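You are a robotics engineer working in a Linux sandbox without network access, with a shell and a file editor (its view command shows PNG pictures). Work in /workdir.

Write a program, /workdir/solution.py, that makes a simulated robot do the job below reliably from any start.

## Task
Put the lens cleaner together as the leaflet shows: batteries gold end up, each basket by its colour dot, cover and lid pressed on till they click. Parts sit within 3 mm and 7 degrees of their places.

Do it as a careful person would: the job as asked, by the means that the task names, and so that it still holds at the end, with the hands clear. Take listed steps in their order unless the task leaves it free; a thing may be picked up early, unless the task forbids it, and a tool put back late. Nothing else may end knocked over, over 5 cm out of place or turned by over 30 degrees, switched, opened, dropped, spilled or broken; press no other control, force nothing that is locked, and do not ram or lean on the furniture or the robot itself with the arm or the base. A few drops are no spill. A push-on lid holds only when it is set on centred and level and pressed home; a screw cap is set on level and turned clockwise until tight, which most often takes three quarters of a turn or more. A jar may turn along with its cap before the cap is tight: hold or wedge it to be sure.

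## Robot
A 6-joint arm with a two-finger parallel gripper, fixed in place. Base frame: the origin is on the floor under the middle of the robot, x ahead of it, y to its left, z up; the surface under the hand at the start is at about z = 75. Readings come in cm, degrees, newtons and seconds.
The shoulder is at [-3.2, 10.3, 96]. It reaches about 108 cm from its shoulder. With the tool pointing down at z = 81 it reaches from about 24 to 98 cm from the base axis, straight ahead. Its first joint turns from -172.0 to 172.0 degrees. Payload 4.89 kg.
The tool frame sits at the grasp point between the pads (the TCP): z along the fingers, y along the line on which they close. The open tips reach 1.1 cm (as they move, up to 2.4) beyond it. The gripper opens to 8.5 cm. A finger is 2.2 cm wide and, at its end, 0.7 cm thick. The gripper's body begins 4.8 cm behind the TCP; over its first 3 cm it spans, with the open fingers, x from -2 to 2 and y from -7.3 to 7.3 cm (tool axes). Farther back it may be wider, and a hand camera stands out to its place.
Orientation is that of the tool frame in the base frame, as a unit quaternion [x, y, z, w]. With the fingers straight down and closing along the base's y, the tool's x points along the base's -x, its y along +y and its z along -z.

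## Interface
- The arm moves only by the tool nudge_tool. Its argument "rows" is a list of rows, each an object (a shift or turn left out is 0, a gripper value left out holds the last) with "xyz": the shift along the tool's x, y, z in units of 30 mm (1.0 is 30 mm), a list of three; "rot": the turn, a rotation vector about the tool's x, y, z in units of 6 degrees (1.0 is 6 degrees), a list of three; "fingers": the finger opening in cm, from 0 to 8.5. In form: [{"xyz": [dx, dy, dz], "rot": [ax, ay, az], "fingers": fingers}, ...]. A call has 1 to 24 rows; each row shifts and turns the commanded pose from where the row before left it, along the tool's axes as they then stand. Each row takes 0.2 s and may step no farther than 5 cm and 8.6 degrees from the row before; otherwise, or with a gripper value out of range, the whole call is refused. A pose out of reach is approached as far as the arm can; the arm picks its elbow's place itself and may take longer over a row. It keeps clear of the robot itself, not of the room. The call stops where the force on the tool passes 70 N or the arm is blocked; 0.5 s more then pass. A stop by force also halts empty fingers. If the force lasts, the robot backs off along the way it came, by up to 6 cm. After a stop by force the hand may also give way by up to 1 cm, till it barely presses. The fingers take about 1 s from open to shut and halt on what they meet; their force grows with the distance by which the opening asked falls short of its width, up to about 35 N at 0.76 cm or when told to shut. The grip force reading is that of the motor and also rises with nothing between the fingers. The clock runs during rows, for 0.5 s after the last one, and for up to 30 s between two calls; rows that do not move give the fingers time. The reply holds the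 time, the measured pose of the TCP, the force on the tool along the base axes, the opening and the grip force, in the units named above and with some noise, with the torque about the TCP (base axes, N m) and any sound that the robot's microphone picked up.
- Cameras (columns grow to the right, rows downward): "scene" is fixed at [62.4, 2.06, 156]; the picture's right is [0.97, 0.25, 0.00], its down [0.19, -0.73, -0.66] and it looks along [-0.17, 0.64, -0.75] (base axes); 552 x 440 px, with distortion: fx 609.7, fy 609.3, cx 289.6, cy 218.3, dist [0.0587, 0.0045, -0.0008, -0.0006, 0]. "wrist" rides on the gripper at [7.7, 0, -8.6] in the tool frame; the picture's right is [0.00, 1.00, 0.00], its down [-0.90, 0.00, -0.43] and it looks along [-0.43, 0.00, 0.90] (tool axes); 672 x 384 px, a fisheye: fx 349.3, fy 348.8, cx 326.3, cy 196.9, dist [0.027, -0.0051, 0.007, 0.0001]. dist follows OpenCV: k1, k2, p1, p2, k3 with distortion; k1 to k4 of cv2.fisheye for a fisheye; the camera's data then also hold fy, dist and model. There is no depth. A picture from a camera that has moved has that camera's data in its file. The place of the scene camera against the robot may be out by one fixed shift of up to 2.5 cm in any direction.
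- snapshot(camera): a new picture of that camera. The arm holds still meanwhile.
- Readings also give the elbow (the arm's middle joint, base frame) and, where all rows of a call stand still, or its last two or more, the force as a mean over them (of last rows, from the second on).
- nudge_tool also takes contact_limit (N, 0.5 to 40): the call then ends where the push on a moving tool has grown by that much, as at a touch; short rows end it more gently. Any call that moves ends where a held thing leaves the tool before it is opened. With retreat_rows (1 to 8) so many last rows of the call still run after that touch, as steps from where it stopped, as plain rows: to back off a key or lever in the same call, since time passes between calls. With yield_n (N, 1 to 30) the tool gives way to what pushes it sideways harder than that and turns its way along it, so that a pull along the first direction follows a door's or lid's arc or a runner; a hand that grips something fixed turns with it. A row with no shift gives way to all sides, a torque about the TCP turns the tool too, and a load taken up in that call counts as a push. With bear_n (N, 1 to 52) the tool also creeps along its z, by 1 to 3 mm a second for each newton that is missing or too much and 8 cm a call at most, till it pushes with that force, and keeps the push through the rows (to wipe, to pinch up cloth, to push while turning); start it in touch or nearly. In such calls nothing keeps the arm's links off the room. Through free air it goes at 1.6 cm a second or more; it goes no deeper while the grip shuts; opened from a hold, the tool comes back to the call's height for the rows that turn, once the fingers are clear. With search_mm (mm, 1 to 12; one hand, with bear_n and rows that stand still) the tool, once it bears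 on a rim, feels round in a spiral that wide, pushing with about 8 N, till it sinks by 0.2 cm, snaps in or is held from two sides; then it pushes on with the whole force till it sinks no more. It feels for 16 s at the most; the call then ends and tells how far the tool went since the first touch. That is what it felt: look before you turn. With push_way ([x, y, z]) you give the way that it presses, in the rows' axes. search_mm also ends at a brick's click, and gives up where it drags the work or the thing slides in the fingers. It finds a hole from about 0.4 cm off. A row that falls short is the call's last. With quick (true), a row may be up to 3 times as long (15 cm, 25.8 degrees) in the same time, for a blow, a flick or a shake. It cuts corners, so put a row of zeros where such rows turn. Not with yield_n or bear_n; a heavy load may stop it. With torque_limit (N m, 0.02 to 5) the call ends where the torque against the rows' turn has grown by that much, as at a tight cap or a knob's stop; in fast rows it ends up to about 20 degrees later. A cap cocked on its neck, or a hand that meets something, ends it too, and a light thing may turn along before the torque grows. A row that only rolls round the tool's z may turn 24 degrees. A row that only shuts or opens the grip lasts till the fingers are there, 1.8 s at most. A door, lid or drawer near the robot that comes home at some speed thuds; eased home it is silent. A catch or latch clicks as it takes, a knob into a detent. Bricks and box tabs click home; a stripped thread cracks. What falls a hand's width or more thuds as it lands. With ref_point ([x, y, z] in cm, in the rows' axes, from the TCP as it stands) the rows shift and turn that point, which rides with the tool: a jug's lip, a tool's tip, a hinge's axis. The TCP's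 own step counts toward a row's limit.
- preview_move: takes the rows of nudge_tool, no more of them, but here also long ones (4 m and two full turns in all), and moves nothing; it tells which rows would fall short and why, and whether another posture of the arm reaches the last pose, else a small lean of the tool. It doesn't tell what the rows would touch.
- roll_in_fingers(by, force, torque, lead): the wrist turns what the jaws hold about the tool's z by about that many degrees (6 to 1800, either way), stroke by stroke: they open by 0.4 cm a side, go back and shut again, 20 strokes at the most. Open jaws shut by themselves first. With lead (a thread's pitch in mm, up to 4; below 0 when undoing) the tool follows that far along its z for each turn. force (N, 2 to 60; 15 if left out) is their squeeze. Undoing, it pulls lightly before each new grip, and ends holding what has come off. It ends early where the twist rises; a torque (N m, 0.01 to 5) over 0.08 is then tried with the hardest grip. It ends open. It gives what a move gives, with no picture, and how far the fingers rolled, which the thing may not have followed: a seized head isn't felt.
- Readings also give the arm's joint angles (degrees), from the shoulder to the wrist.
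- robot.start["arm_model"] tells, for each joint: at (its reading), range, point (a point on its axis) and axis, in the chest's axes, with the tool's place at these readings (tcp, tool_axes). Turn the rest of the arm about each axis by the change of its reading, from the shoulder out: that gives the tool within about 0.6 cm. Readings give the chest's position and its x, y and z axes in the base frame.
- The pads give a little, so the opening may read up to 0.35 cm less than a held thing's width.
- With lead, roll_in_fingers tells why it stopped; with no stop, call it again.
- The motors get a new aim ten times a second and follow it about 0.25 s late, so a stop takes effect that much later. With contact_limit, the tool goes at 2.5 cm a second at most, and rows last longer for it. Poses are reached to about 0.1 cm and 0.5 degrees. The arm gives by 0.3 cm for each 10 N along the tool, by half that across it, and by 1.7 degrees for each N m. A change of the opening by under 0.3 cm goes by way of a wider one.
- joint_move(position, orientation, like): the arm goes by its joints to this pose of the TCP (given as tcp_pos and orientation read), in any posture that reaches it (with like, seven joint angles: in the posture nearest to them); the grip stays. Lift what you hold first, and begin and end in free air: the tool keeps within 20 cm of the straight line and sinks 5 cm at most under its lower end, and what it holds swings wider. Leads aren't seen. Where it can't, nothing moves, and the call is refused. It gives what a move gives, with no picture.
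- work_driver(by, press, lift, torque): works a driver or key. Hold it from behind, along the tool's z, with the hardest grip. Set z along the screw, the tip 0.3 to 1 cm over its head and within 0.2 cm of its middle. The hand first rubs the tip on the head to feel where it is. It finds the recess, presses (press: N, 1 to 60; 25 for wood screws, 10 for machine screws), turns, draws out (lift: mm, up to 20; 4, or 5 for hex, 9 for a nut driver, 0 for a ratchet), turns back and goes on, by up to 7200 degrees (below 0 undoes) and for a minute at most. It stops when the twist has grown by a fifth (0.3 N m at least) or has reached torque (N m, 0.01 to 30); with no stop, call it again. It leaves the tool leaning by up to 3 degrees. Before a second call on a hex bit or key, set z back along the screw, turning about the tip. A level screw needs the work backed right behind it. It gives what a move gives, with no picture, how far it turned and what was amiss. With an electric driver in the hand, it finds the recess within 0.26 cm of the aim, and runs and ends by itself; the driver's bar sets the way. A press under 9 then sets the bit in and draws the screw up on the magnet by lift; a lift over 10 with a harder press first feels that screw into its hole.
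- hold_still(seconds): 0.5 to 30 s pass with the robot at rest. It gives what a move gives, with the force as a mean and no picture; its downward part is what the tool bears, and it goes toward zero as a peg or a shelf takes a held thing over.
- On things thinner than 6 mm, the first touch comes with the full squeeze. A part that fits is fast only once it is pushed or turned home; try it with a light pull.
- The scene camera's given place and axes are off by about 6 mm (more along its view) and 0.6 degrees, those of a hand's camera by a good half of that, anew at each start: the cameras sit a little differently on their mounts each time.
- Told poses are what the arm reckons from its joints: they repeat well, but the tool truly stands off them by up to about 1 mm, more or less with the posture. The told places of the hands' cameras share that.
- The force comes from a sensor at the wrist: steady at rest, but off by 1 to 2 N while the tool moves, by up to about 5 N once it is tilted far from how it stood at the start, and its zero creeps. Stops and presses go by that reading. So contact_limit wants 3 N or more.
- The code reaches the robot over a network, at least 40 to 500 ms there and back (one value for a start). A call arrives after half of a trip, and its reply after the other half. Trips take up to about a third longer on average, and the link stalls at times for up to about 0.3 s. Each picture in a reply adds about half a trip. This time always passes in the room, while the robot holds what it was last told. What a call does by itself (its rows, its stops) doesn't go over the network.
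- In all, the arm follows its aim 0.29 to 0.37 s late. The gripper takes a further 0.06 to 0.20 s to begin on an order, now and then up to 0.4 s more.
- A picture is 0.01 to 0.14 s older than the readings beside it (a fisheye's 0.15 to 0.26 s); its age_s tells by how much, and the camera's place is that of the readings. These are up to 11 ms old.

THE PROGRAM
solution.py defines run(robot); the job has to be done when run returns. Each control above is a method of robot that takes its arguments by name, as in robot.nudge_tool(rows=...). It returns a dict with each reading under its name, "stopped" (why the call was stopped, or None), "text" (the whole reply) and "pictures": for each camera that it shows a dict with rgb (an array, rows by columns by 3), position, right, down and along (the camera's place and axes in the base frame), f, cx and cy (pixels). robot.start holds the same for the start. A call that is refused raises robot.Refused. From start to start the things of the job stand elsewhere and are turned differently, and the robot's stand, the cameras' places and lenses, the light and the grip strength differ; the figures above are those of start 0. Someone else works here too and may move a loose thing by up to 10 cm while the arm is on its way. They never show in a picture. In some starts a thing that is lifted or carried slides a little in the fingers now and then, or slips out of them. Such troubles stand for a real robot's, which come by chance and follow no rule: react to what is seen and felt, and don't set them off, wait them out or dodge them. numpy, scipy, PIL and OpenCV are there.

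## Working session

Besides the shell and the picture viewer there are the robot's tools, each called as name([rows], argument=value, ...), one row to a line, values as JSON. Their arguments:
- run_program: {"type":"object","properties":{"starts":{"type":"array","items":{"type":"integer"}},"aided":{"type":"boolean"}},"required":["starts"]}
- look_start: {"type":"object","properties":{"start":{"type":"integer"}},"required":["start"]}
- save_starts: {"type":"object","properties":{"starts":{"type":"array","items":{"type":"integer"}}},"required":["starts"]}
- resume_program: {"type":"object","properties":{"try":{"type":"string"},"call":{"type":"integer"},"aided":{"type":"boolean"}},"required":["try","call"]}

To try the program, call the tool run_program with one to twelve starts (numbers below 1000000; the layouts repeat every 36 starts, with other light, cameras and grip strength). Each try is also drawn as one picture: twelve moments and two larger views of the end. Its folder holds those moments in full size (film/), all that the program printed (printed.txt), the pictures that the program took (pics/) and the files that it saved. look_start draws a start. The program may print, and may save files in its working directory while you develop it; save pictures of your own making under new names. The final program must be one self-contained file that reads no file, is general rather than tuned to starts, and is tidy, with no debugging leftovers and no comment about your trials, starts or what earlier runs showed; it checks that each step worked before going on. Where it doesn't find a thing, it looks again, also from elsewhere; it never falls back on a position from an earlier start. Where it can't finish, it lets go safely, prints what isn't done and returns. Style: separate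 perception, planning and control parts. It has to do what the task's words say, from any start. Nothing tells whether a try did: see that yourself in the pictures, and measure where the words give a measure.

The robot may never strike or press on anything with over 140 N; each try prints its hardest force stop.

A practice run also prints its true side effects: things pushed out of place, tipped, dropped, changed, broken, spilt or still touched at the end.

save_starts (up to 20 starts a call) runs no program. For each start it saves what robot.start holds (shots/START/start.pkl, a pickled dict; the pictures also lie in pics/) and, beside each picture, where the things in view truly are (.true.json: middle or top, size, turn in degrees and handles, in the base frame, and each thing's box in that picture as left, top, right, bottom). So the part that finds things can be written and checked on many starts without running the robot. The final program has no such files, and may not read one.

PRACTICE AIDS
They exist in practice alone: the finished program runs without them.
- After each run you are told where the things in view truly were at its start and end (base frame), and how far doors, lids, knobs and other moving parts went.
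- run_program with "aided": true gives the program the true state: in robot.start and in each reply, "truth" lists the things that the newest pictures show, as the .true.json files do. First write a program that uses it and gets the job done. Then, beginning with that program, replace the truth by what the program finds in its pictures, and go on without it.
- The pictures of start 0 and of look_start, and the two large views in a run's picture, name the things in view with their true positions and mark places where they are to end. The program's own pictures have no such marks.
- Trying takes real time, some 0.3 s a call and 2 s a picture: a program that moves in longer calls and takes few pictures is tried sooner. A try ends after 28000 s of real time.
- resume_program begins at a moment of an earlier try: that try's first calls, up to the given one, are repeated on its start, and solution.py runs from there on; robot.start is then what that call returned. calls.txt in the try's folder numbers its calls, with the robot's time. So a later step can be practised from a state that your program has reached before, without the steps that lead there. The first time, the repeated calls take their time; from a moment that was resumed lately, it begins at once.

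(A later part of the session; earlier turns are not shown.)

```bash
cd /workdir; cat src/00_geometry.py src/10_shapes.py src/20_views.py
```

```text
"""Puts the lens cleaner together: batteries, cover, tank, baskets, lid.

Lengths are in cm and angles in degrees; a pose is a 4 x 4 matrix.
The file has five parts: geometry, shapes, perception, planning and control.
"""
import itertools
from contextlib import suppress
from dataclasses import dataclass, field, replace
from functools import cached_property, lru_cache, partial

import cv2
import numpy as np
from scipy import ndimage
from scipy.spatial.transform import Rotation

# =============================================================================
# Geometry
# =============================================================================

X, Y, Z = np.eye(3)


def pose(rotation=np.eye(3), position=(0, 0, 0)):
    result = np.eye(4)
    result[:3, :3], result[:3, 3] = rotation, position
    return result


def inverse(frame):
    return pose(frame[:3, :3].T, -frame[:3, :3].T @ frame[:3, 3])


def apply(frame, points):
    return np.asarray(points) @ frame[:3, :3].T + frame[:3, 3]


def shifted(frame, by):
    return pose(frame[:3, :3], frame[:3, 3] + by)


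def turn(vector):
    """Rotation matrix of a rotation vector."""
    return Rotation.from_rotvec(vector, degrees=True).as_matrix()


def turn_vector(rotation):
    return Rotation.from_matrix(rotation).as_rotvec(degrees=True)


def stepped(frame, step):
    """The pose shifted by step[:3] and turned about its own origin by step[3:]."""
    return pose(turn(step[3:]) @ frame[:3, :3], frame[:3, 3] + step[:3])


def step_between(start, end):
    return np.r_[end[:3, 3] - start[:3, 3], turn_vector(end[:3, :3] @ start[:3, :3].T)]


def norm(vectors):
    return np.sqrt(np.einsum("...i,...i", vectors, vectors))


def unit(vectors):
    return vectors / (norm(vectors)[..., None] + 1e-12)


def angle(first, second):
    return np.degrees(np.arccos(np.clip(unit(first) @ unit(second), -1, 1)))


def turn_onto(source, target):
    """The smallest rotation that takes one direction onto another."""
    return turn(unit(np.cross(source, target)) * angle(source, target))


def heading(vector):
    return np.degrees(np.arctan2(vector[1], vector[0]))


def wrapped(degrees):
    return (degrees + 180) % 360 - 180


@dataclass(frozen=True)
class Prism:
    """An upright prism over a rounded rectangle; a cylinder where radius = half_x = half_y."""
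    half_x: float
    half_y: float
    radius: float
    bottom: float
    top: float
    x: float = 0.0
    y: float = 0.0

    @cached_property
    def middle(self):
        return np.array([self.x, self.y, (self.bottom + self.top) / 2])

    @cached_property
    def half(self):
        return np.array([self.half_x, self.half_y, (self.top - self.bottom) / 2])

    @property
    def is_round(self):
        return self.half_x == self.half_y == self.radius

    def ring(self, height, spacing):
        """Points round the prism at one height, and their outward normals."""
        def spread(length):
            count = max(1, round(length / spacing)) if length > 1e-6 else 0
            return (np.arange(count) + 0.5) / max(count, 1)

        corners = np.array([[1, 1, 0], [-1, 1, 0], [-1, -1, 0], [1, -1, 0]]) * (self.half - self.radius)
        core, bearings = [], []
        for quarter, (corner, following) in enumerate(zip(corners, np.roll(corners, -1, axis=0))):
            for share in spread(self.radius * np.pi / 2):
                core.append(corner)
                bearings.append((quarter + share) * np.pi / 2)
            for share in spread(norm(following - corner)):
                core.append(corner + share * (following - corner))
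                bearings.append((quarter + 1) * np.pi / 2)
        normals = np.outer(np.cos(bearings), X) + np.outer(np.sin(bearings), Y)
        return np.array(core) + self.radius * normals + [self.x, self.y, height], normals

    def distance(self, points):
        """Signed distance of points from the surface."""
        out = np.abs(points - self.middle) - self.half
        a, b, up = out[..., 0] + self.radius, out[..., 1] + self.radius, out[..., 2]
        side = np.hypot(a.clip(0), b.clip(0)) + np.maximum(a, b).clip(max=0) - self.radius
        return np.hypot(side.clip(0), up.clip(0)) + np.maximum(side, up).clip(max=0)


def cylinder(radius, bottom, top, x=0.0, y=0.0):
    return Prism(radius, radius, radius, bottom, top, x, y)


# =============================================================================
# Shapes of the kit and of the hand
# =============================================================================

TABLE_Z = 75.0


@dataclass(eq=False)
class Shape:
    """A rigid thing, with its z axis up as it stands in the finished cleaner."""
    name: str
    colour: str
    solids: list
    hollows: list = field(default_factory=list)   # (prism, +1 if open upward or -1 if downward)
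    dots: list = field(default_factory=list)      # (prism, colour), painted on the top
    band: tuple = None                            # (height where it begins, colour), round the side
    spacing: float = 0.3                          # between samples of its edges
    feet: float = 0.0                             # how far its body stands off the ground

    @property
    def body(self):
        return self.solids[0]

    @property
    def is_round(self):
        return self.body.is_round

    def distance(self, points):
        """Signed distance of points from the shape; only a wide hollow that is open upward counts as free."""
        distances = [solid.distance(points) for solid in self.solids]
        for hollow, way in self.hollows:
            if way > 0 and not hollow.is_round:
                distances[0] = np.maximum(distances[0], -replace(hollow, top=hollow.top + 5).distance(points))
        return np.min(distances, axis=0)

    @cached_property
    def edges(self):
        """Samples of the sharp edges: place, tangent, both faces' normals, side height, hollow, raised, wall."""
        rings = []

        def add(prism, height, cap, outer=False, hollow=-1, wall=np.inf):
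            points, normals = prism.ring(height, min(self.spacing, prism.half_x * 0.6))
            first = np.tile(cap * Z, (len(points), 1)) if cap else normals
            rings.append(np.column_stack([
                points, np.cross(Z, normals), first, normals if outer else first,
                np.tile([outer * 2 * prism.half[2], hollow, prism in self.solids[1:], wall], (len(points), 1))]))

        for solid in self.solids:
            add(solid, solid.top, 1, outer=True)
            add(solid, solid.bottom, -1, outer=True)
        for index, (hollow, way) in enumerate(self.hollows):
            floor, mouth = (hollow.bottom, hollow.top)[::way]
            if hollow.is_round:   # too deep and dark for its floor to show
                add(hollow, mouth, way)
            else:
                add(hollow, mouth, way, wall=(self.body.half - np.abs(hollow.middle) - hollow.half)[:2].min())
                add(hollow, floor, way, hollow=index)
        for dot, _ in self.dots:
            add(dot, dot.top, 1)
        if self.band:
            add(self.body, self.band[0], 0)
        return np.vstack(rings)

    @cached_property
    def contours(self):
        return [solid.ring(0.0, 0.1)[0] for solid in self.solids]

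    @cached_property
    def paint(self):
        """Samples of the surface: places, normals and the colour that each should show."""
        body = self.body
        heights = body.middle[2] + body.half[2] * np.array([-0.75, -0.4, 0.0, 0.55, 0.75])
        patches = [body.ring(height, 2.5 * self.spacing) for height in heights]
        for (height, way), scale in itertools.product([(body.top, 1), (body.bottom, -1)], [0.85, 0.65, 0.3]):
            points = body.ring(height, 2.5 * self.spacing / scale)[0] * [scale, scale, 1]
            if not self.band:
                patches.append((points, np.tile(way * Z, (len(points), 1))))
        points, normals = map(np.vstack, zip(*patches))
        colours = np.full(len(points), self.colour, dtype=object)
        if self.band:
            colours[points[:, 2] > self.band[0]] = self.band[1]
        return points, normals, colours

    @cached_property
    def hull(self):
        """Points all over the outside of the body, for keeping it clear of other things."""
        heights = np.linspace(self.body.bottom, self.body.top, 4)
        return np.vstack([self.body.ring(height, 0.7)[0] for height in heights])


DECK_Z, POCKET_X, HOLDER_X, HOLE_Y, WELL_X = 2.8, -2.12, 3.77, 0.95, 1.5

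HOUSING = Shape(
    "housing", "white",
    [Prism(6.1, 3.5, 0.72, 0.22, DECK_Z), Prism(1.1, 2.05, 0.3, DECK_Z, 4.0, HOLDER_X)],
    hollows=[(Prism(3.25, 1.85, 0.0, 2.0, DECK_Z, POCKET_X), 1)]
    + [(cylinder(0.78, 0.6, 4.0, HOLDER_X, y), 1) for y in (-HOLE_Y, HOLE_Y)],
    dots=[(cylinder(0.4, DECK_Z, DECK_Z, POCKET_X - WELL_X, -2.7), "red"),
          (cylinder(0.4, DECK_Z, DECK_Z, POCKET_X + WELL_X, -2.7), "blue")],
    spacing=0.45, feet=0.22)
BATTERY = Shape("battery", "green", [cylinder(0.7, -2.5, 2.32)], band=(0.95, "gold"), spacing=0.22)
COVER = Shape("battery cover", "slate", [Prism(1.4, 2.35, 0.42, -1.575, 1.575)],
              hollows=[(Prism(1.17, 2.12, 0.2, -1.575, 1.375), -1)])
TANK = Shape("rinsing tank", "mint", [Prism(3.2, 1.8, 0.4, -1.2, 1.2)],
             hollows=[(cylinder(1.32, -0.9, 1.2, x), 1) for x in (-WELL_X, WELL_X)])
LID = Shape("tank lid", "teal", [Prism(3.45, 2.05, 0.42, -0.825, 0.825)],
            hollows=[(Prism(3.25, 1.85, 0.2, -0.825, 0.625), -1)])
BASKETS = {colour: Shape(colour + " basket", colour, [cylinder(1.24, -1.4, 1.4)],
                         hollows=[(cylinder(1.05, -1.2, 1.4), 1)], spacing=0.25)
           for colour in ("red", "blue")}
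SLOTS_Z = -0.7   # a basket's wall is slotted at this height and plain at the opposite one
BOARDS = [Shape("wide board", "wood", [Prism(7.0, 9.5, 0.0, -0.4, 0.4)], spacing=0.9),
          Shape("ringed board", "wood", [Prism(6.0, 9.5, 0.0, -0.4, 0.4)]
                + [cylinder(1.17, 0.4, 1.4, x, -5.0) for x in (-2.78, 2.78)],
                hollows=[(cylinder(0.77, 0.4, 1.4, x, -5.0), 1) for x in (-2.78, 2.78)], spacing=0.9)]


@dataclass(frozen=True, eq=False)
class Seat:
    """Where a part belongs, in the housing's frame."""
    shape: Shape
    place: tuple
    entry: float           # how far above its seat the part meets the first rim
    drop: float = 0.0      # how far above its seat it may be let go
    clicks: bool = False


BATTERY_SEATS = [Seat(BATTERY, (HOLDER_X, y, 3.1), entry=3.4, drop=1.8) for y in (-HOLE_Y, HOLE_Y)]
STEPS = [BATTERY_SEATS,   # in the leaflet's order; within a step the order is free
         [Seat(COVER, (HOLDER_X, 0, 4.375), entry=2.8, clicks=True)],
         [Seat(TANK, (POCKET_X, 0, 3.2), entry=0.8)],
         [Seat(BASKETS[colour], (dot.x, 0, 3.85), entry=1.95, drop=0.9) for dot, colour in HOUSING.dots],
         [Seat(LID, (POCKET_X, 0, 4.7), entry=1.4, clicks=True)]]
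PARTS = [seat.shape for step in STEPS for seat in step]


def housing_with(seats):
    """The housing's shape with what shows of the parts on these seats."""
    solids = list(HOUSING.solids)
    for seat in seats:
        (x, y, z), body = seat.place, seat.shape.body
        around = [solid.top for solid in solids if solid.half_x > body.half_x and abs(solid.x - x) < solid.half_x]
        solids.append(replace(body, x=x, y=y, bottom=max(z + body.bottom, *around), top=z + body.top))
    return replace(HOUSING, solids=solids)


FULL_OPENING = 8.5


def tip_reach(opening):
    """How far the finger tips stand beyond the TCP; the linkage swings them out as they close."""
    return np.sqrt(5.75 ** 2 - (3.7 - (FULL_OPENING - opening) / 2) ** 2) - 3.3


def finger_boxes(opening):
    """Pads, finger backs and linkages in the tool frame."""
    tip, inner = tip_reach(opening), opening / 2
    spans = [(1.1, inner, inner + 0.72, tip - 3.75, tip),
             (0.9, inner + 0.7, inner + 1.5, tip - 4.5, tip - 1.0),
             (1.45, inner + 0.1, inner + 3.4, tip - 5.6, tip - 3.75),
             (2.0, inner + 0.1, min(inner + 5.4, 7.3), -7.8, tip - 5.6)]
    return [Prism(half_x, (far - near) / 2, 0.0, back, front, 0.0, side * (near + far) / 2)
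            for half_x, near, far, back, front in spans for side in (-1, 1)]


def finger_strips(opening):
    """Edge samples (places, tangents) of the light strip on each finger, in the tool frame."""
    along, across = np.linspace(-3.45, -0.6, 12), np.linspace(0.27, 0.55, 5)
    samples = [(y, z, Z) for y in (0.16, 0.67) for z in along] + [(y, -3.695, Y) for y in across]
    samples += [(y, -0.3, Y) for y in across[::2]]
    points = [(1.1, side * (opening / 2 + y), tip_reach(opening) + z) for side in (-1, 1) for y, z, _ in samples]
    return np.array(points), np.array([tangent for _, _, tangent in samples] * 2)


@dataclass(eq=False)
class Thing:
    shape: Shape
    pose: np.ndarray

    @property
    def position(self):
        return self.pose[:3, 3]

    @property
    def hull(self):
        return apply(self.pose, self.shape.hull)

    def moved(self, frame):
        return Thing(self.shape, frame @ self.pose)

    def distance(self, points):
        return self.shape.distance(apply(inverse(self.pose), points))


# =============================================================================
# Perception: pictures
# =============================================================================

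# Ranges of hue, of saturation, and of brightness over the picture's median brightness.
SURE_COLOURS = {
    "red": ((345, 375), (0.5, 1.0), (0.25, 9)),
    "blue": ((208, 245), (0.48, 1.0), (0.25, 9)),
    "green": ((90, 165), (0.4, 1.0), (0.2, 9)),
    "gold": ((28, 65), (0.35, 1.0), (0.4, 9)),
    "mint": ((140, 202), (0.2, 0.57), (0.4, 9)),
    "teal": ((155, 205), (0.52, 1.0), (0.3, 9)),
    "slate": ((200, 260), (0.12, 0.52), (0.3, 1.7)),
    "white": ((195, 270), (0.03, 0.36), (1.3, 9)),
    "wood": ((10, 170), (0.01, 0.42), (0.9, 2.3)),
}
POSSIBLE_COLOURS = {
    "red": ((335, 380), (0.35, 1.0), (0.1, 9)),
    "blue": ((205, 255), (0.38, 1.0), (0.1, 9)),
    "green": ((80, 175), (0.28, 1.0), (0.1, 9)),
    "gold": ((28, 65), (0.3, 1.0), (0.4, 9)),
    "mint": ((100, 207), (0.1, 0.7), (0.2, 9)),
    "teal": ((130, 210), (0.25, 1.0), (0.1, 9)),
    "slate": ((75, 370), (0.0, 0.58), (0.1, 2.2)),
    "white": ((0, 360), (0.0, 0.38), (0.55, 9)),
    "wood": ((0, 360), (0.0, 0.45), (0.7, 9)),
}


def told_pose(picture):
    axes = np.column_stack([picture["right"], picture["down"], picture["along"]])
    return pose(Rotation.from_matrix(axes).as_matrix(), picture["position"])


class Mount:
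    """How the hand camera sits: its told place on the tool, and its true place against the told one."""

    def __init__(self):
        self.samples = []
        self.correction = np.eye(4)

    def tool_at(self, picture, measured_tool):
        """The tool's pose at the moment of a picture; the first pictures teach the camera's told place."""
        if len(self.samples) < 7:
            self.samples.append(inverse(measured_tool) @ told_pose(picture))
        first = self.samples[0]
        on_tool = stepped(first, np.mean([step_between(first, sample) for sample in self.samples], axis=0))
        return told_pose(picture) @ inverse(on_tool)


class View:
    """One picture with its camera, and for the hand camera the state of the hand."""

    def __init__(self, picture, mount=None, tool=None, opening=None, load=None):
        self.rgb = np.asarray(picture["rgb"], np.float32) / 255
        self.told = told_pose(picture)
        self.focal = np.array([picture["f"], picture.get("fy", picture["f"])])
        self.centre = np.array([picture["cx"], picture["cy"]])
        self.distortion = np.asarray(picture.get("dist", np.zeros(5)), float)
        self.fisheye = picture.get("model") == "fisheye"
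        self.mount, self.tool, self.opening, self.load = mount or Mount(), tool, opening, load
        self.masks = {}

    @property
    def camera(self):
        return self.told @ self.mount.correction

    @property
    def eye(self):
        return self.camera[:3, 3]

    def project(self, points):
        local = apply(inverse(self.camera), points)
        k = self.distortion
        if self.fisheye:
            off_axis = np.hypot(local[..., 0], local[..., 1]) + 1e-9
            theta = np.arctan2(off_axis, local[..., 2])
            t = theta * theta
            scale = theta * (1 + t * (k[0] + t * (k[1] + t * (k[2] + t * k[3])))) / off_axis
        else:
            depth = local[..., 2].clip(1e-3)
            t = (local[..., 0] ** 2 + local[..., 1] ** 2) / depth ** 2
            scale = (1 + t * (k[0] + t * k[1])) / depth
        return local[..., :2] * scale[..., None] * self.focal + self.centre

    def inside(self, pixels, border=2):
        height, width = self.rgb.shape[:2]
        u, v = pixels[..., 0], pixels[..., 1]
        return (u >= border) & (v >= border) & (u < width - 1 - border) & (v < height - 1 - border)

    @cached_property
    def light(self):
        """Values about proportional to the light, in which blur leaves an edge where it is."""
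        return cv2.GaussianBlur(self.rgb ** 1.8, (0, 0), 0.6)

    @cached_property
    def hsv(self):
        hue, saturation, value = cv2.split(cv2.cvtColor(cv2.GaussianBlur(self.rgb, (0, 0), 0.8), cv2.COLOR_RGB2HSV))
        return hue, saturation, value / max(np.median(value), 0.05)

    def mask(self, ranges):
        if ranges not in self.masks:
            (first, last), (palest, richest), (darkest, brightest) = ranges
            hue, saturation, value = self.hsv
            self.masks[ranges] = (((hue - first) % 360 <= last - first) & (saturation >= palest)
                                  & (saturation <= richest) & (value >= darkest) & (value <= brightest))
        return self.masks[ranges]

    @cached_property
    def pale(self):
        """Pixels of light, colourless things, and the glints on clear ones."""
        _, saturation, value = self.hsv
        glints = cv2.morphologyEx(value, cv2.MORPH_TOPHAT, np.ones((9, 9)))
        return (saturation < 0.36) & ((value > 1.25) | (glints > 0.2))

    @cached_property
    def hand(self):
        """The boxes of the fingers, and of a load that is to be overlooked, as (pose, prism)."""
        load = [self.load.moved(self.tool)] if self.load else []
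        return [(self.tool, box) for box in finger_boxes(self.opening)] + boxes_of(load)

    def silhouette(self, boxes, margin):
        """The pixels that these (pose, prism) cover, each grown by a margin."""
        covered = np.zeros(self.rgb.shape[:2], np.uint8)
        lattice = np.array(list(itertools.product(np.linspace(-1, 1, 5), repeat=3)))
        for frame, box in boxes:
            pixels = self.project(apply(frame, box.middle + lattice * (box.half + margin)))
            cv2.fillConvexPoly(covered, cv2.convexHull(pixels.round().astype(np.int32)), 1)
        return covered > 0

    def hidden(self, points, boxes, margin=0.1):
        """Which points lie behind one of these (pose, prism)."""
        if not boxes:
            return np.zeros(len(points), bool)
        axes = np.array([frame[:3, :3] for frame, _ in boxes])
        middles = np.array([apply(frame, box.middle) for frame, box in boxes])
        halves = np.array([box.half + margin for _, box in boxes])[:, None]
        origins = (self.eye - middles)[:, None] @ axes
        rays = (points - self.eye) @ axes + 1e-9
        near, far = (-halves - origins) / rays, (halves - origins) / rays
        enter, leave = np.minimum(near, far).max(axis=2), np.maximum(near, far).min(axis=2)
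        return ((enter < leave) & (enter < 1) & (leave > 0)).any(axis=0)


def lookup(image, pixels):
    """Values of an image at the nearest pixels."""
    columns = np.rint(pixels[..., 0]).astype(int).clip(0, image.shape[1] - 1)
    rows = np.rint(pixels[..., 1]).astype(int).clip(0, image.shape[0] - 1)
    return image[rows, columns]


def interpolate(image, pixels):
    """Values of an image at a two-dimensional array of places between pixels."""
    return cv2.remap(image, pixels.astype(np.float32), None, cv2.INTER_CUBIC, borderMode=cv2.BORDER_REPLICATE)


def boxes_of(things):
    return [(thing.pose, solid) for thing in things for solid in thing.shape.solids]
```

```bash
cd /workdir; cat src/21_fit.py src/22_find.py src/23_ground.py
```

```text
# =============================================================================
# Perception: fitting shapes to the edges in pictures
# =============================================================================

COARSE, NEAR, FINE = (12, 7, 4, 2.5), (7, 4, 2.5), (3, 2.5)   # search lengths in pixels, pass by pass
EDGE_NOISE = 0.8                                               # pixels


@dataclass
class Matches:
    """For each sample of a model's edges, the picture's edges that lie near it."""
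    points: np.ndarray
    gains: np.ndarray       # pixels across the edge for each cm that the point moves
    offsets: np.ndarray     # pixels from the sample to each candidate edge
    strengths: np.ndarray   # 0 to 1 for each candidate edge

    def jacobian(self, origin):
        return np.hstack([self.gains, np.radians(np.cross(self.points - origin, self.gains))])

    @property
    def hits(self):
        return (self.strengths * np.exp(-0.5 * np.square(self.offsets / 0.9))).max(axis=1)

    @staticmethod
    def joined(several):
        return Matches(*(np.vstack([getattr(one, name) for one in several])
                         for name in ("points", "gains", "offsets", "strengths")))


def visible_edges(view, thing, screens):
    """Places and tangents of the edge samples that a view should show, and which form the outline."""
    shape = thing.shape
    eye = apply(inverse(thing.pose), view.eye)
    points, tangents, cap, side = (shape.edges[:, column:column + 3] for column in (0, 3, 6, 9))
    side_height, hollow_index, raised, wall = shape.edges[:, 12:].T
    sight = unit(eye - points)
    cap_facing, side_facing = (cap * sight).sum(axis=1), (side * sight).sum(axis=1)
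    pixels_per_cm = view.focal[0] / norm(eye)
    outline = (side_height > 0) & (cap_facing * side_facing < 0)
    crease = (np.minimum(side_facing * side_height, cap_facing * 2 * shape.body.half[:2].min()) * pixels_per_cm > 3)
    shown = np.where(side_height > 0, outline | crease, (cap_facing > 0.35) & (wall * pixels_per_cm > 3.3))
    for index, (hollow, _) in enumerate(shape.hollows):
        floor = hollow_index == index
        at_mouth = points[floor] + sight[floor] * (2 * hollow.half[2] / np.abs(sight[floor, 2:]).clip(1e-3))
        at_mouth[:, 2] = hollow.middle[2]
        shown[floor] &= hollow.distance(at_mouth) < -min(3 / pixels_per_cm, 0.9 * hollow.half[2])
    groups = [(points[shown], tangents[shown], (outline & (raised == 0))[shown])]
    for solid, contour in zip(shape.solids, shape.contours):
        toward, rays = (solid.middle - eye)[:2], (contour - eye)[:, :2]
        if solid.distance(np.r_[eye[:2], solid.middle[2]]) > 0.5:
            bearings = np.arctan2(rays @ [-toward[1], toward[0]], rays @ toward)
            count = max(1, round(2 * solid.half[2] / shape.spacing * norm(toward) / norm(eye)))
            heights = solid.bottom + 2 * solid.half[2] * (np.arange(count) + 0.5) / count
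            groups += [(contour[extreme] + np.outer(heights, Z), np.tile(Z, (count, 1)),
                        np.full(count, solid is shape.body)) for extreme in (bearings.argmin(), bearings.argmax())]
    local, tangents, outline = map(np.concatenate, zip(*groups))
    points = apply(thing.pose, local)
    clear = view.inside(view.project(points), 4) & ~view.hidden(points, view.hand + screens)
    for solid in shape.solids[1:]:
        clear &= (np.abs(solid.distance(local)) < 0.02) | ~view.hidden(points, [(thing.pose, solid)])
    return points[clear], tangents[clear] @ thing.pose[:3, :3].T, outline[clear]


def match_edges(view, points, tangents, reach, favour=None):
    """Looks across each sample for the picture's four best edges within reach."""
    if not len(points):
        return Matches(*(np.zeros((0, columns)) for columns in (3, 3, 4, 4)))
    probes = view.project(points + 0.01 * np.vstack([np.zeros(3), np.eye(3)])[:, None])
    pixels, derivative = probes[0], (probes[1:] - probes[0]) / 0.01
    along = unit(np.einsum("kni,nk->ni", derivative, tangents))
    across = along[:, ::-1] * [1, -1]
    steps = np.arange(-reach - 1.5, reach + 1.6, 0.5)
    lines = pixels[:, None] + steps[:, None] * across[:, None]
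    profile = sum(interpolate(view.light, lines + side * along[:, None]) for side in (-0.7, 0.7)) / 2
    slope = norm(profile[:, 4:] + profile[:, 3:-1] - profile[:, 1:-3] - profile[:, :-4]) / 3
    before, here, after = slope[:, :-2], slope[:, 1:-1], slope[:, 2:]
    contrast = here / (profile[:, 3:-3].mean(axis=2) + 0.01) ** 0.7
    strengths = ((here >= before) & (here > after)) * contrast ** 2 / (contrast ** 2 + 0.04 ** 2)
    offsets = steps[3:-3] + (0.25 * (before - after) / (before - 2 * here + after).clip(max=-1e-9)).clip(-0.3, 0.3)
    if favour:
        strengths = strengths * favour(lines[:, 3:-3], across)
    best = np.argsort(-strengths, axis=1)[:, :4]
    return Matches(points, np.einsum("kni,ni->nk", derivative, across),
                   np.take_along_axis(offsets, best, 1), np.take_along_axis(strengths, best, 1))


def match_thing(view, thing, screens, reach):
    """Matches a thing's edges; a wide search favours outlines with its colour on the inner side only."""
    points, tangents, outline = visible_edges(view, thing, screens)

    def favour(lines, across):
        own = view.mask(POSSIBLE_COLOURS[thing.shape.colour])
        away = lines[:, lines.shape[1] // 2] - view.project(apply(thing.pose, thing.shape.body.middle))
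        outward = 2.5 * (across * np.sign((away * across).sum(axis=1, keepdims=True)))[:, None]
        border = lookup(own, lines - outward) & ~lookup(own, lines + outward)
        return np.where(outline[:, None], np.where(border, 1.0, 0.3), 0.5)

    return match_edges(view, points, tangents, reach, favour if reach > 3.5 else None)


def solve_matches(matches, jacobian, reach, slack, drift):
    """The step that lays the samples on edges, held to a prior that lies at -drift with spread slack."""
    step = np.zeros(jacobian.shape[1])
    stiffness = np.diag(np.asarray(slack, float) ** -2) if np.ndim(slack) == 1 else np.linalg.inv(slack @ slack.T)
    for spread in np.geomspace(max(0.6 * reach, 1.0), max(0.2 * reach, 0.6), 6):
        misses = matches.offsets - (jacobian @ step)[:, None]
        shares = matches.strengths ** 2 * np.exp(-0.5 * np.square(misses / spread))
        shares /= shares.sum(axis=1, keepdims=True) + 0.12
        trust = 1 / max(spread, EDGE_NOISE) ** 2
        normal = trust * (jacobian.T * shares.sum(axis=1)) @ jacobian + stiffness
        step += np.linalg.solve(normal, trust * jacobian.T @ (shares * misses).sum(axis=1) - stiffness @ (drift + step))
    return step


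def fit(views, thing, screens, slack, passes=COARSE, prior=None):
    """The thing moved so that its edges lie on those of the pictures."""
    prior = thing.pose if prior is None else prior
    for reach in passes:
        matches = Matches.joined([match_thing(view, thing, screens, reach) for view in views])
        step = solve_matches(matches, matches.jacobian(thing.position), reach, slack, step_between(prior, thing.pose))
        thing = Thing(thing.shape, stepped(thing.pose, step))
    return thing


@dataclass
class Evidence:
    """How well pictures bear out a thing at a pose."""
    edges: float     # share of its edge samples that lie on an edge
    colour: float    # share of its surface that may have the right colour
    vivid: float     # share that surely has it
    samples: int

    @property
    def score(self):
        return self.edges * min(1.0, self.colour + 0.15) * self.samples / (self.samples + 4)

    @property
    def weight(self):
        """Grows with each edge found and falls with each one missed: compares poses with unlike edges."""
        return (self.edges - 0.33 - 0.5 * (1 - self.colour)) * self.samples

    @property
    def credit(self):
        """The score, less what it is worth where the thing could be anywhere."""
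        return self.score * min(1.0, self.samples / 100) * min(1.0, self.vivid + 0.5)


def evidence(views, thing, screens):
    hits = np.concatenate([match_thing(view, thing, screens, 2).hits for view in views])
    local, normals, colours = thing.shape.paint
    points, normals = apply(thing.pose, local), normals @ thing.pose[:3, :3].T
    seen, right = 1.5, np.full(2, 1.2)
    screens = screens + boxes_of([thing])[1:]
    for view in views:
        pixels = view.project(points)
        facing = (normals * unit(view.eye - points)).sum(axis=1)
        weights = facing * (facing > 0.25) * view.inside(pixels) * ~view.hidden(points, view.hand + screens)
        seen += weights.sum()
        for colour in set(colours):
            right += [weights @ ((colours == colour) & lookup(view.mask(ranges[colour]), pixels))
                      for ranges in (POSSIBLE_COLOURS, SURE_COLOURS)]
    return Evidence(hits.sum() / max(len(hits), 1), *(right / seen), len(hits))


def slot_contrast(views, basket, screens):
    """Above zero where a basket's slots are at the end that its pose puts them."""
    ripple = {SLOTS_Z: [], -SLOTS_Z: []}
    for view, height in itertools.product(views, ripple):
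        local, normals = basket.shape.body.ring(height, 0.07)
        points = apply(basket.pose, local)
        pixels = view.project(points)
        shown = (normals @ basket.pose[:3, :3].T * unit(view.eye - points)).sum(axis=1) > 0.45
        shown &= view.inside(pixels) & ~view.hidden(points, view.hand + screens, 0.3)
        shade = np.log(interpolate(view.rgb, pixels[None])[0].max(axis=1).clip(0) + 0.05)
        ripple[height] += list(np.abs(shade - ndimage.uniform_filter1d(shade, 7, mode="wrap"))[shown])
    if min(map(len, ripple.values())) < 12:
        return 0.0
    return float(np.log((np.mean(ripple[SLOTS_Z]) + 1e-3) / (np.mean(ripple[-SLOTS_Z]) + 1e-3)))


def seek_fingers(mount, views):
    """Shifts the mount to where the fingers' light strips are found in pictures with one opening."""
    view = views[0]
    shade = np.log(np.mean([one.rgb.mean(axis=2) for one in views], axis=0) + 0.05)
    points, tangents = finger_strips(view.opening)
    middles = np.repeat(points.reshape(2, -1, 3).mean(axis=1), len(points) // 2, axis=0)
    inward = 0.07 * unit((middles - points) * (1 - tangents))
    shift = np.zeros(3)
    for count, step, blur in ((12, 0.09, 2.0), (5, 0.03, 0.8)):
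        grid = np.arange(-count, count + 1) * step
        shifts = shift + np.array(list(itertools.product(grid, grid, 2 * grid)))
        image = cv2.GaussianBlur(shade, (0, 0), blur)
        moved = (shifts - mount.correction[:3, 3]) @ view.told[:3, :3].T
        light, dark = (lookup(image, view.project(apply(view.tool, points + side * inward) - moved[:, None]))
                       for side in (1, -1))
        shift = shifts[(light - dark).clip(-0.3, 0.3).sum(axis=1).argmax()]
    mount.correction[:3, 3] = shift


def calibrate(mount, views, things):
    """Corrects the mount so that the fingers, and things seen from several places, fit every picture."""
    for reach in FINE + FINE:
        several, blocks = [], []
        for view in views:
            points, tangents = finger_strips(view.opening)
            found = [match_edges(view, apply(view.tool, points), tangents @ view.tool[:3, :3].T, reach)]
            found += [match_thing(view, thing, boxes_of(set(things) - {thing}), reach) for thing in things]
            for index, matches in enumerate(found):
                block = np.zeros((len(matches.points), 6 * len(found)))
                block[:, :6] = -matches.jacobian(view.eye) @ np.kron(np.eye(2), view.told[:3, :3])
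                if index:
                    block[:, 6 * index:6 * index + 6] = matches.jacobian(things[index - 1].position)
                several.append(matches)
                blocks.append(block)
        slack = np.r_[[1.0] * 3, [0.5 if things else 0.1] * 3, np.tile([1, 1, 1, 5, 5, 5], len(things))]
        drift = np.r_[step_between(np.eye(4), mount.correction), np.zeros(6 * len(things))]
        steps = solve_matches(Matches.joined(several), np.vstack(blocks), reach, slack, drift).reshape(-1, 6)
        mount.correction = stepped(mount.correction, steps[0])
        for thing, step in zip(things, steps[1:]):
            thing.pose = stepped(thing.pose, step)


# =============================================================================
# Perception: finding things
# =============================================================================

LOOSE = (2.0, 2.0, 0.7, 15, 15, 30)       # how far a first guess may be off: x, y, z and three turns
LEVEL = (2.0, 2.0, 0.3, 0.3, 0.3, 30)     # the same for what stands flat on the table


def work_centre(view):
    """A rough middle of the coloured parts in the fixed camera's picture, or None."""
    places = []
    for colour in ("red", "blue", "green", "mint", "teal"):
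        count, labels, stats, middles = cv2.connectedComponentsWithStats(view.mask(SURE_COLOURS[colour]).astype(np.uint8))
        for label in range(1, count):
            ray = view.camera[:3, :3] @ np.r_[(middles[label] - view.centre) / view.focal, 1]
            depth = (TABLE_Z + 2 - view.eye[2]) / min(ray[2], -1e-3)
            place, area = view.eye + depth * ray, stats[label, cv2.CC_STAT_AREA] * (depth / view.focal[0]) ** 2
            if (8 if colour in ("mint", "teal") else 1.2) < area < 60 and norm(place[:2]) < 110:
                gap = ndimage.distance_transform_edt(labels != label)
                printed = np.median(view.hsv[2][(gap > 3) & (gap < 11)]) > 1.45
                if not printed:
                    places.append(place[:2])
    return np.median(places, axis=0) if len(places) >= 2 else None


class Votes:
    """A lattice over the table that tells where all pictures agree on a colour."""
    STEP = 0.5

    def __init__(self, views, centre, radius):
        across = np.arange(-radius, radius, self.STEP)
        self.points = np.stack(np.meshgrid(centre[0] + across, centre[1] + across,
                                           TABLE_Z + np.arange(0.7, 6.0, 0.7), indexing="ij"), axis=-1)
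        self.views, self.centre, self.pixels, self.shown = views, centre, [], []
        for view in views:
            pixels = view.project(self.points)
            self.shown.append(view.inside(pixels) & ~lookup(view.silhouette(view.hand, 0.15), pixels))
            self.pixels.append(lookup(np.arange(view.hsv[0].size, dtype=np.int32).reshape(view.hsv[0].shape), pixels))
        self.witnesses = np.sum(self.shown, axis=0)

    def clouds(self, shape, known, most):
        """Clusters of lattice points with the shape's colour that no known thing explains, best first."""
        agreeing = sum(shown & view.mask(SURE_COLOURS[shape.colour]).ravel()[pixels]
                       for view, pixels, shown in zip(self.views, self.pixels, self.shown))
        filled = (agreeing >= 2) & (agreeing >= 0.66 * self.witnesses)
        if shape in BOARDS:
            filled[:, :, 1:] = False
        for thing in known:
            if thing.shape not in BOARDS or shape in BOARDS:
                filled[filled] = thing.distance(self.points[filled]) > (1.2 if thing.shape.colour == shape.colour else 0.3)
        weights = filled * np.square(agreeing / (self.witnesses + 0.5))
        size, ground = norm(shape.body.half), self.points[:, :, 0, :2]
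        blur = 0.45 * size / self.STEP
        for _ in range(most):
            mass = weights.sum(axis=2).clip(max=2.5)
            density = ndimage.gaussian_filter(mass, blur) - ndimage.gaussian_filter(mass, 2 * blur)
            near = norm(ground - ground[np.unravel_index(density.argmax(), density.shape)]) < size + 0.5
            cloud = self.points[near][weights[near] > 0]
            if len(cloud) < 5:
                return
            weights[near] = 0
            yield cloud


def guesses(shape, cloud):
    """Resting poses of a shape that could account for a cloud of its colour."""
    cloud = cloud[cloud[:, 2] < np.percentile(cloud[:, 2], 5) + 2.5]
    middle = cloud.mean(axis=0)
    lengthwise = heading(np.linalg.eigh(np.cov(cloud[:, :2].T))[1][:, 1])
    if shape.name == HOUSING.name:
        return [pose(turn(Z * (lengthwise + by)), [*middle[:2], TABLE_Z]) for by in (0, 180, 25, 205, -25, 155)]
    if shape in BOARDS:
        return [pose(turn(Z * (lengthwise + by)), [*middle[:2], TABLE_Z + 0.4]) for by in (90, 270, 65, 295, 115, 245)]
    if shape.is_round:
        bearings = (0, 180) if shape.band else (0, 45, 90, 135)
        rotations = [np.eye(3)] + [turn(Z * (lengthwise + by)) @ turn(Y * 90) for by in bearings]
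    else:
        rotations = []
        for face in (np.eye(3), turn(X * 90), turn(Y * 90)):
            extent = np.abs(face) @ shape.body.half
            rotations += [turn(Z * (lengthwise + 90 * (extent[1] > extent[0]) + by)) @ face for by in (0, -35, 35)]
    poses = []
    for rotation in rotations:
        resting = TABLE_Z + 0.4 + np.abs(rotation[2]) @ shape.body.half
        centre = middle + (0.7 * rotation[:, 2] if shape.band else 0)
        heights = [resting] + [resting + DECK_Z - 0.4] * bool(cloud[:, 2].min() > TABLE_Z + 2.4)
        poses += [pose(rotation, [*centre[:2], height]) for height in heights]
    return poses


def variations(thing):
    """Poses a little to each side of a fit that may have caught only some of the edges."""
    steps = list(np.diag([*np.minimum(0.35 * thing.shape.body.half, 1.6), 20, 20, 15]))
    steps = steps if thing.shape in PARTS else steps[:2] + steps[5:]
    return [thing.pose @ stepped(np.eye(4), sign * step) for step in steps for sign in (-1, 1)]


def right_way_round(views, thing, screens):
    """The thing, or the same thing turned end for end, whichever the pictures favour."""
    flipped = Thing(thing.shape, thing.pose @ pose(turn(X * 180)))
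    if thing.shape in BASKETS.values():
        lead = slot_contrast(views, thing, screens) + 0.3 * thing.pose[2, 2]
        lead += (evidence(views, thing, screens).weight - evidence(views, flipped, screens).weight) / 30
    else:
        flipped = fit(views, flipped, screens, LOOSE, FINE)
        lead = evidence(views, thing, screens).weight - evidence(views, flipped, screens).weight + 5 * thing.pose[2, 2]
    return thing if lead >= 0 else flipped


def nearest_upright(thing):
    """In the thing's frame, the way that would point up if it lay flat."""
    up = thing.pose[2, :3]
    return up * ([1, 1, 0] if thing.shape.is_round and abs(up[2]) < 0.7 else np.eye(3)[np.abs(up).argmax()])


def tilt(thing):
    return angle(nearest_upright(thing), thing.pose[2, :3])


def rests(thing, known):
    """Whether a pose is one in which a thing could lie on the table, a board or a known thing."""
    height = thing.hull[:, 2].min() - TABLE_Z
    gap = min((other.distance(thing.hull).min() for other in known), default=np.inf)
    sunk = height < -1.3 or gap < -0.8 and thing.shape in (COVER, TANK, LID)
    return not sunk and (height < 1.4 or gap < 0.5)


def identify(votes, shape, poses, known):
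    """The best fit of a shape from these first guesses, with the credit that it deserves from 0 to 1."""
    middle = poses[0][:3, 3]
    views = [view for view in votes.views if view.inside(view.project(middle), 0 if shape in BOARDS else 8)]
    views = sorted(views, key=lambda view: norm(view.eye - middle) + 50 * view.hidden(middle[None], view.hand)[0])[:4]
    if len(views) < 2:
        return None, 0.0
    screens = boxes_of([thing for thing in known if thing.shape not in BOARDS and norm(thing.position - middle) < 18])
    slack = LOOSE if shape in PARTS else LEVEL

    def score(thing):
        return evidence(views, thing, screens).score * rests(thing, known)

    def best_of(starts):
        rough = sorted((fit(views, Thing(shape, start), screens, slack, COARSE[:3]) for start in starts), key=score)
        fine = [fit(views, thing, screens, slack, NEAR) for thing in rough[-2:]]
        return max((right_way_round(views, thing, screens) if shape in PARTS else thing for thing in fine), key=score)

    best = best_of(poses)
    if 0.35 < score(best) < 0.72:
        best = max(best, best_of(variations(best)), key=score)
    astray = max(0.0, norm(best.position[:2] - votes.centre) - 35) * (0.03 if tilt(best) > 8 else 0.01)
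    return best, evidence(views, best, screens).credit * rests(best, known) * (1 - astray)


def find(votes, shapes, known, last_seen=()):
    """The things of these shapes that the pictures show beside the known ones."""
    found = []
    for shape in shapes:
        best, best_credit = None, 0.56
        former = [[thing.pose] for thing in last_seen if thing.shape.name == shape.name]
        for poses in itertools.chain(former, (guesses(shape, cloud) for cloud in votes.clouds(shape, known + found, 12))):
            thing, credit = identify(votes, shape, poses, known + found)
            if credit > best_credit and not any(overlap(thing, other) for other in found):
                best, best_credit = thing, credit
            if best_credit > 0.75:
                break
        found += [best] * bool(best)
    return found


def overlap(first, second):
    """Whether two finds are one thing, found twice."""
    return first.shape.colour == second.shape.colour and first.distance(second.position) < 0.3


class Ground:
    """A map of the table: where things have shown its top to be, and how high the things stand that are no part of the job."""
    RADIUS = 60   # the cells are 1 cm wide
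    LOW, TALL = 9.0, 27.0
    LEAFLET_SLOPE = 2.0

    def __init__(self, views, centre, known, earlier=None):
        self.corner = np.asarray(centre[:2]) - self.RADIUS
        across = np.arange(2 * self.RADIUS)
        self.cells = np.stack(np.meshgrid(self.corner[0] + across, self.corner[1] + across, TABLE_Z, indexing="ij"), -1)[:, :, 0]
        foreign = {view: ~view.silhouette(view.hand + boxes_of(known), 0.4) for view in views}
        pale = {view: cv2.morphologyEx((view.pale & foreign[view]).astype(np.uint8), cv2.MORPH_CLOSE, disc(21)) for view in views}
        gaps = np.min([thing.distance(self.cells) for thing in known], axis=0)
        self.table = convex_hull((gaps < 1.5) | (earlier.read(earlier.table, self.cells) if earlier else False))

        outward = unit(np.r_[centre[:2], 0])
        self.sideways = np.cross(Z, outward)
        self.span = np.percentile(self.cells[self.table] @ self.sideways, (0, 100))
        covered = (self.share(pale, foreign) > 0.55) & (gaps > 1.5)
        for patch in patches(covered, 1):   # what reaches in front of the work is the floor
            covered[patch] = (self.cells[patch] @ outward).min() > (self.cells[gaps < 1.5] @ outward).min()
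        self.heights = self.leaflet_heights(covered, outward)
        pale_above = self.share(pale, foreign, range(11, 20, 2), self.heights > 0)
        for patch in patches(ndimage.binary_opening(covered & (self.heights == 0), np.ones((2, 2))), 5):
            tall = np.ptp(self.cells[patch], axis=0).max() > 11 or np.sum(pale_above[patch] > 0.6) > 3
            self.heights[patch] = self.TALL if tall else self.LOW
        solid = self.heights[..., None] > np.arange(self.TALL + 12)
        self.gaps = np.where(solid, 0.5 - ndimage.distance_transform_edt(solid), ndimage.distance_transform_edt(~solid) - 0.5)

    def share(self, masks, usable, heights=(0,), backdrop=None):
        """For each cell, the share of its sightings at these heights that the masks mark; none count against a backdrop."""
        seen, marked = np.zeros((2, *self.cells.shape[:2]))
        for view, height in itertools.product(masks, heights):
            points = self.cells + height * Z
            pixels = view.project(points)
            shown = view.inside(pixels) & lookup(usable[view], pixels)
            if backdrop is not None:
                shown &= ~self.read(backdrop, points + (points - view.eye) * height / (view.eye[2] - TABLE_Z - height))
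            seen += shown
            marked += shown * lookup(masks[view], pixels)
        return marked / seen.clip(len(heights))

    def leaflet_heights(self, covered, outward):
        """A ramp over each wide covered patch, rising away from the robot."""
        heights = np.zeros(covered.shape)
        for patch in patches(ndimage.binary_opening(ndimage.binary_fill_holes(covered), disc(13)), 350):
            sheet = ndimage.binary_dilation(convex_hull(patch), np.ones((3, 3)), 8, covered)
            depth = sum(self.read(sheet, self.cells - back * outward) for back in range(15))
            heights = np.maximum(heights, self.LEAFLET_SLOPE * sheet * depth)
        return heights.clip(max=self.TALL)

    def read(self, grid, points):
        return lookup(grid, (points[..., :2] - self.corner)[..., ::-1])

    def beside(self, points):
        """How far points are to the left or right of the work, where the room has not been looked at."""
        return np.abs(points @ self.sideways - self.span.mean()) - np.ptp(self.span) / 2

    def distance(self, points):
        return ndimage.map_coordinates(self.gaps, np.moveaxis(points - self.cells[0, 0], -1, 0), order=1, mode="nearest")


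def disc(width):
    return cv2.getStructuringElement(cv2.MORPH_ELLIPSE, (width, width))


def patches(mask, smallest):
    labels, count = ndimage.label(mask, np.ones((3, 3)))
    return [labels == label for label in range(1, count + 1) if (labels == label).sum() >= smallest]


def convex_hull(mask):
    corners = cv2.convexHull(np.argwhere(mask)[:, ::-1].astype(np.int32))
    return cv2.fillConvexPoly(np.zeros(mask.shape, np.uint8), corners, 1) > 0
```

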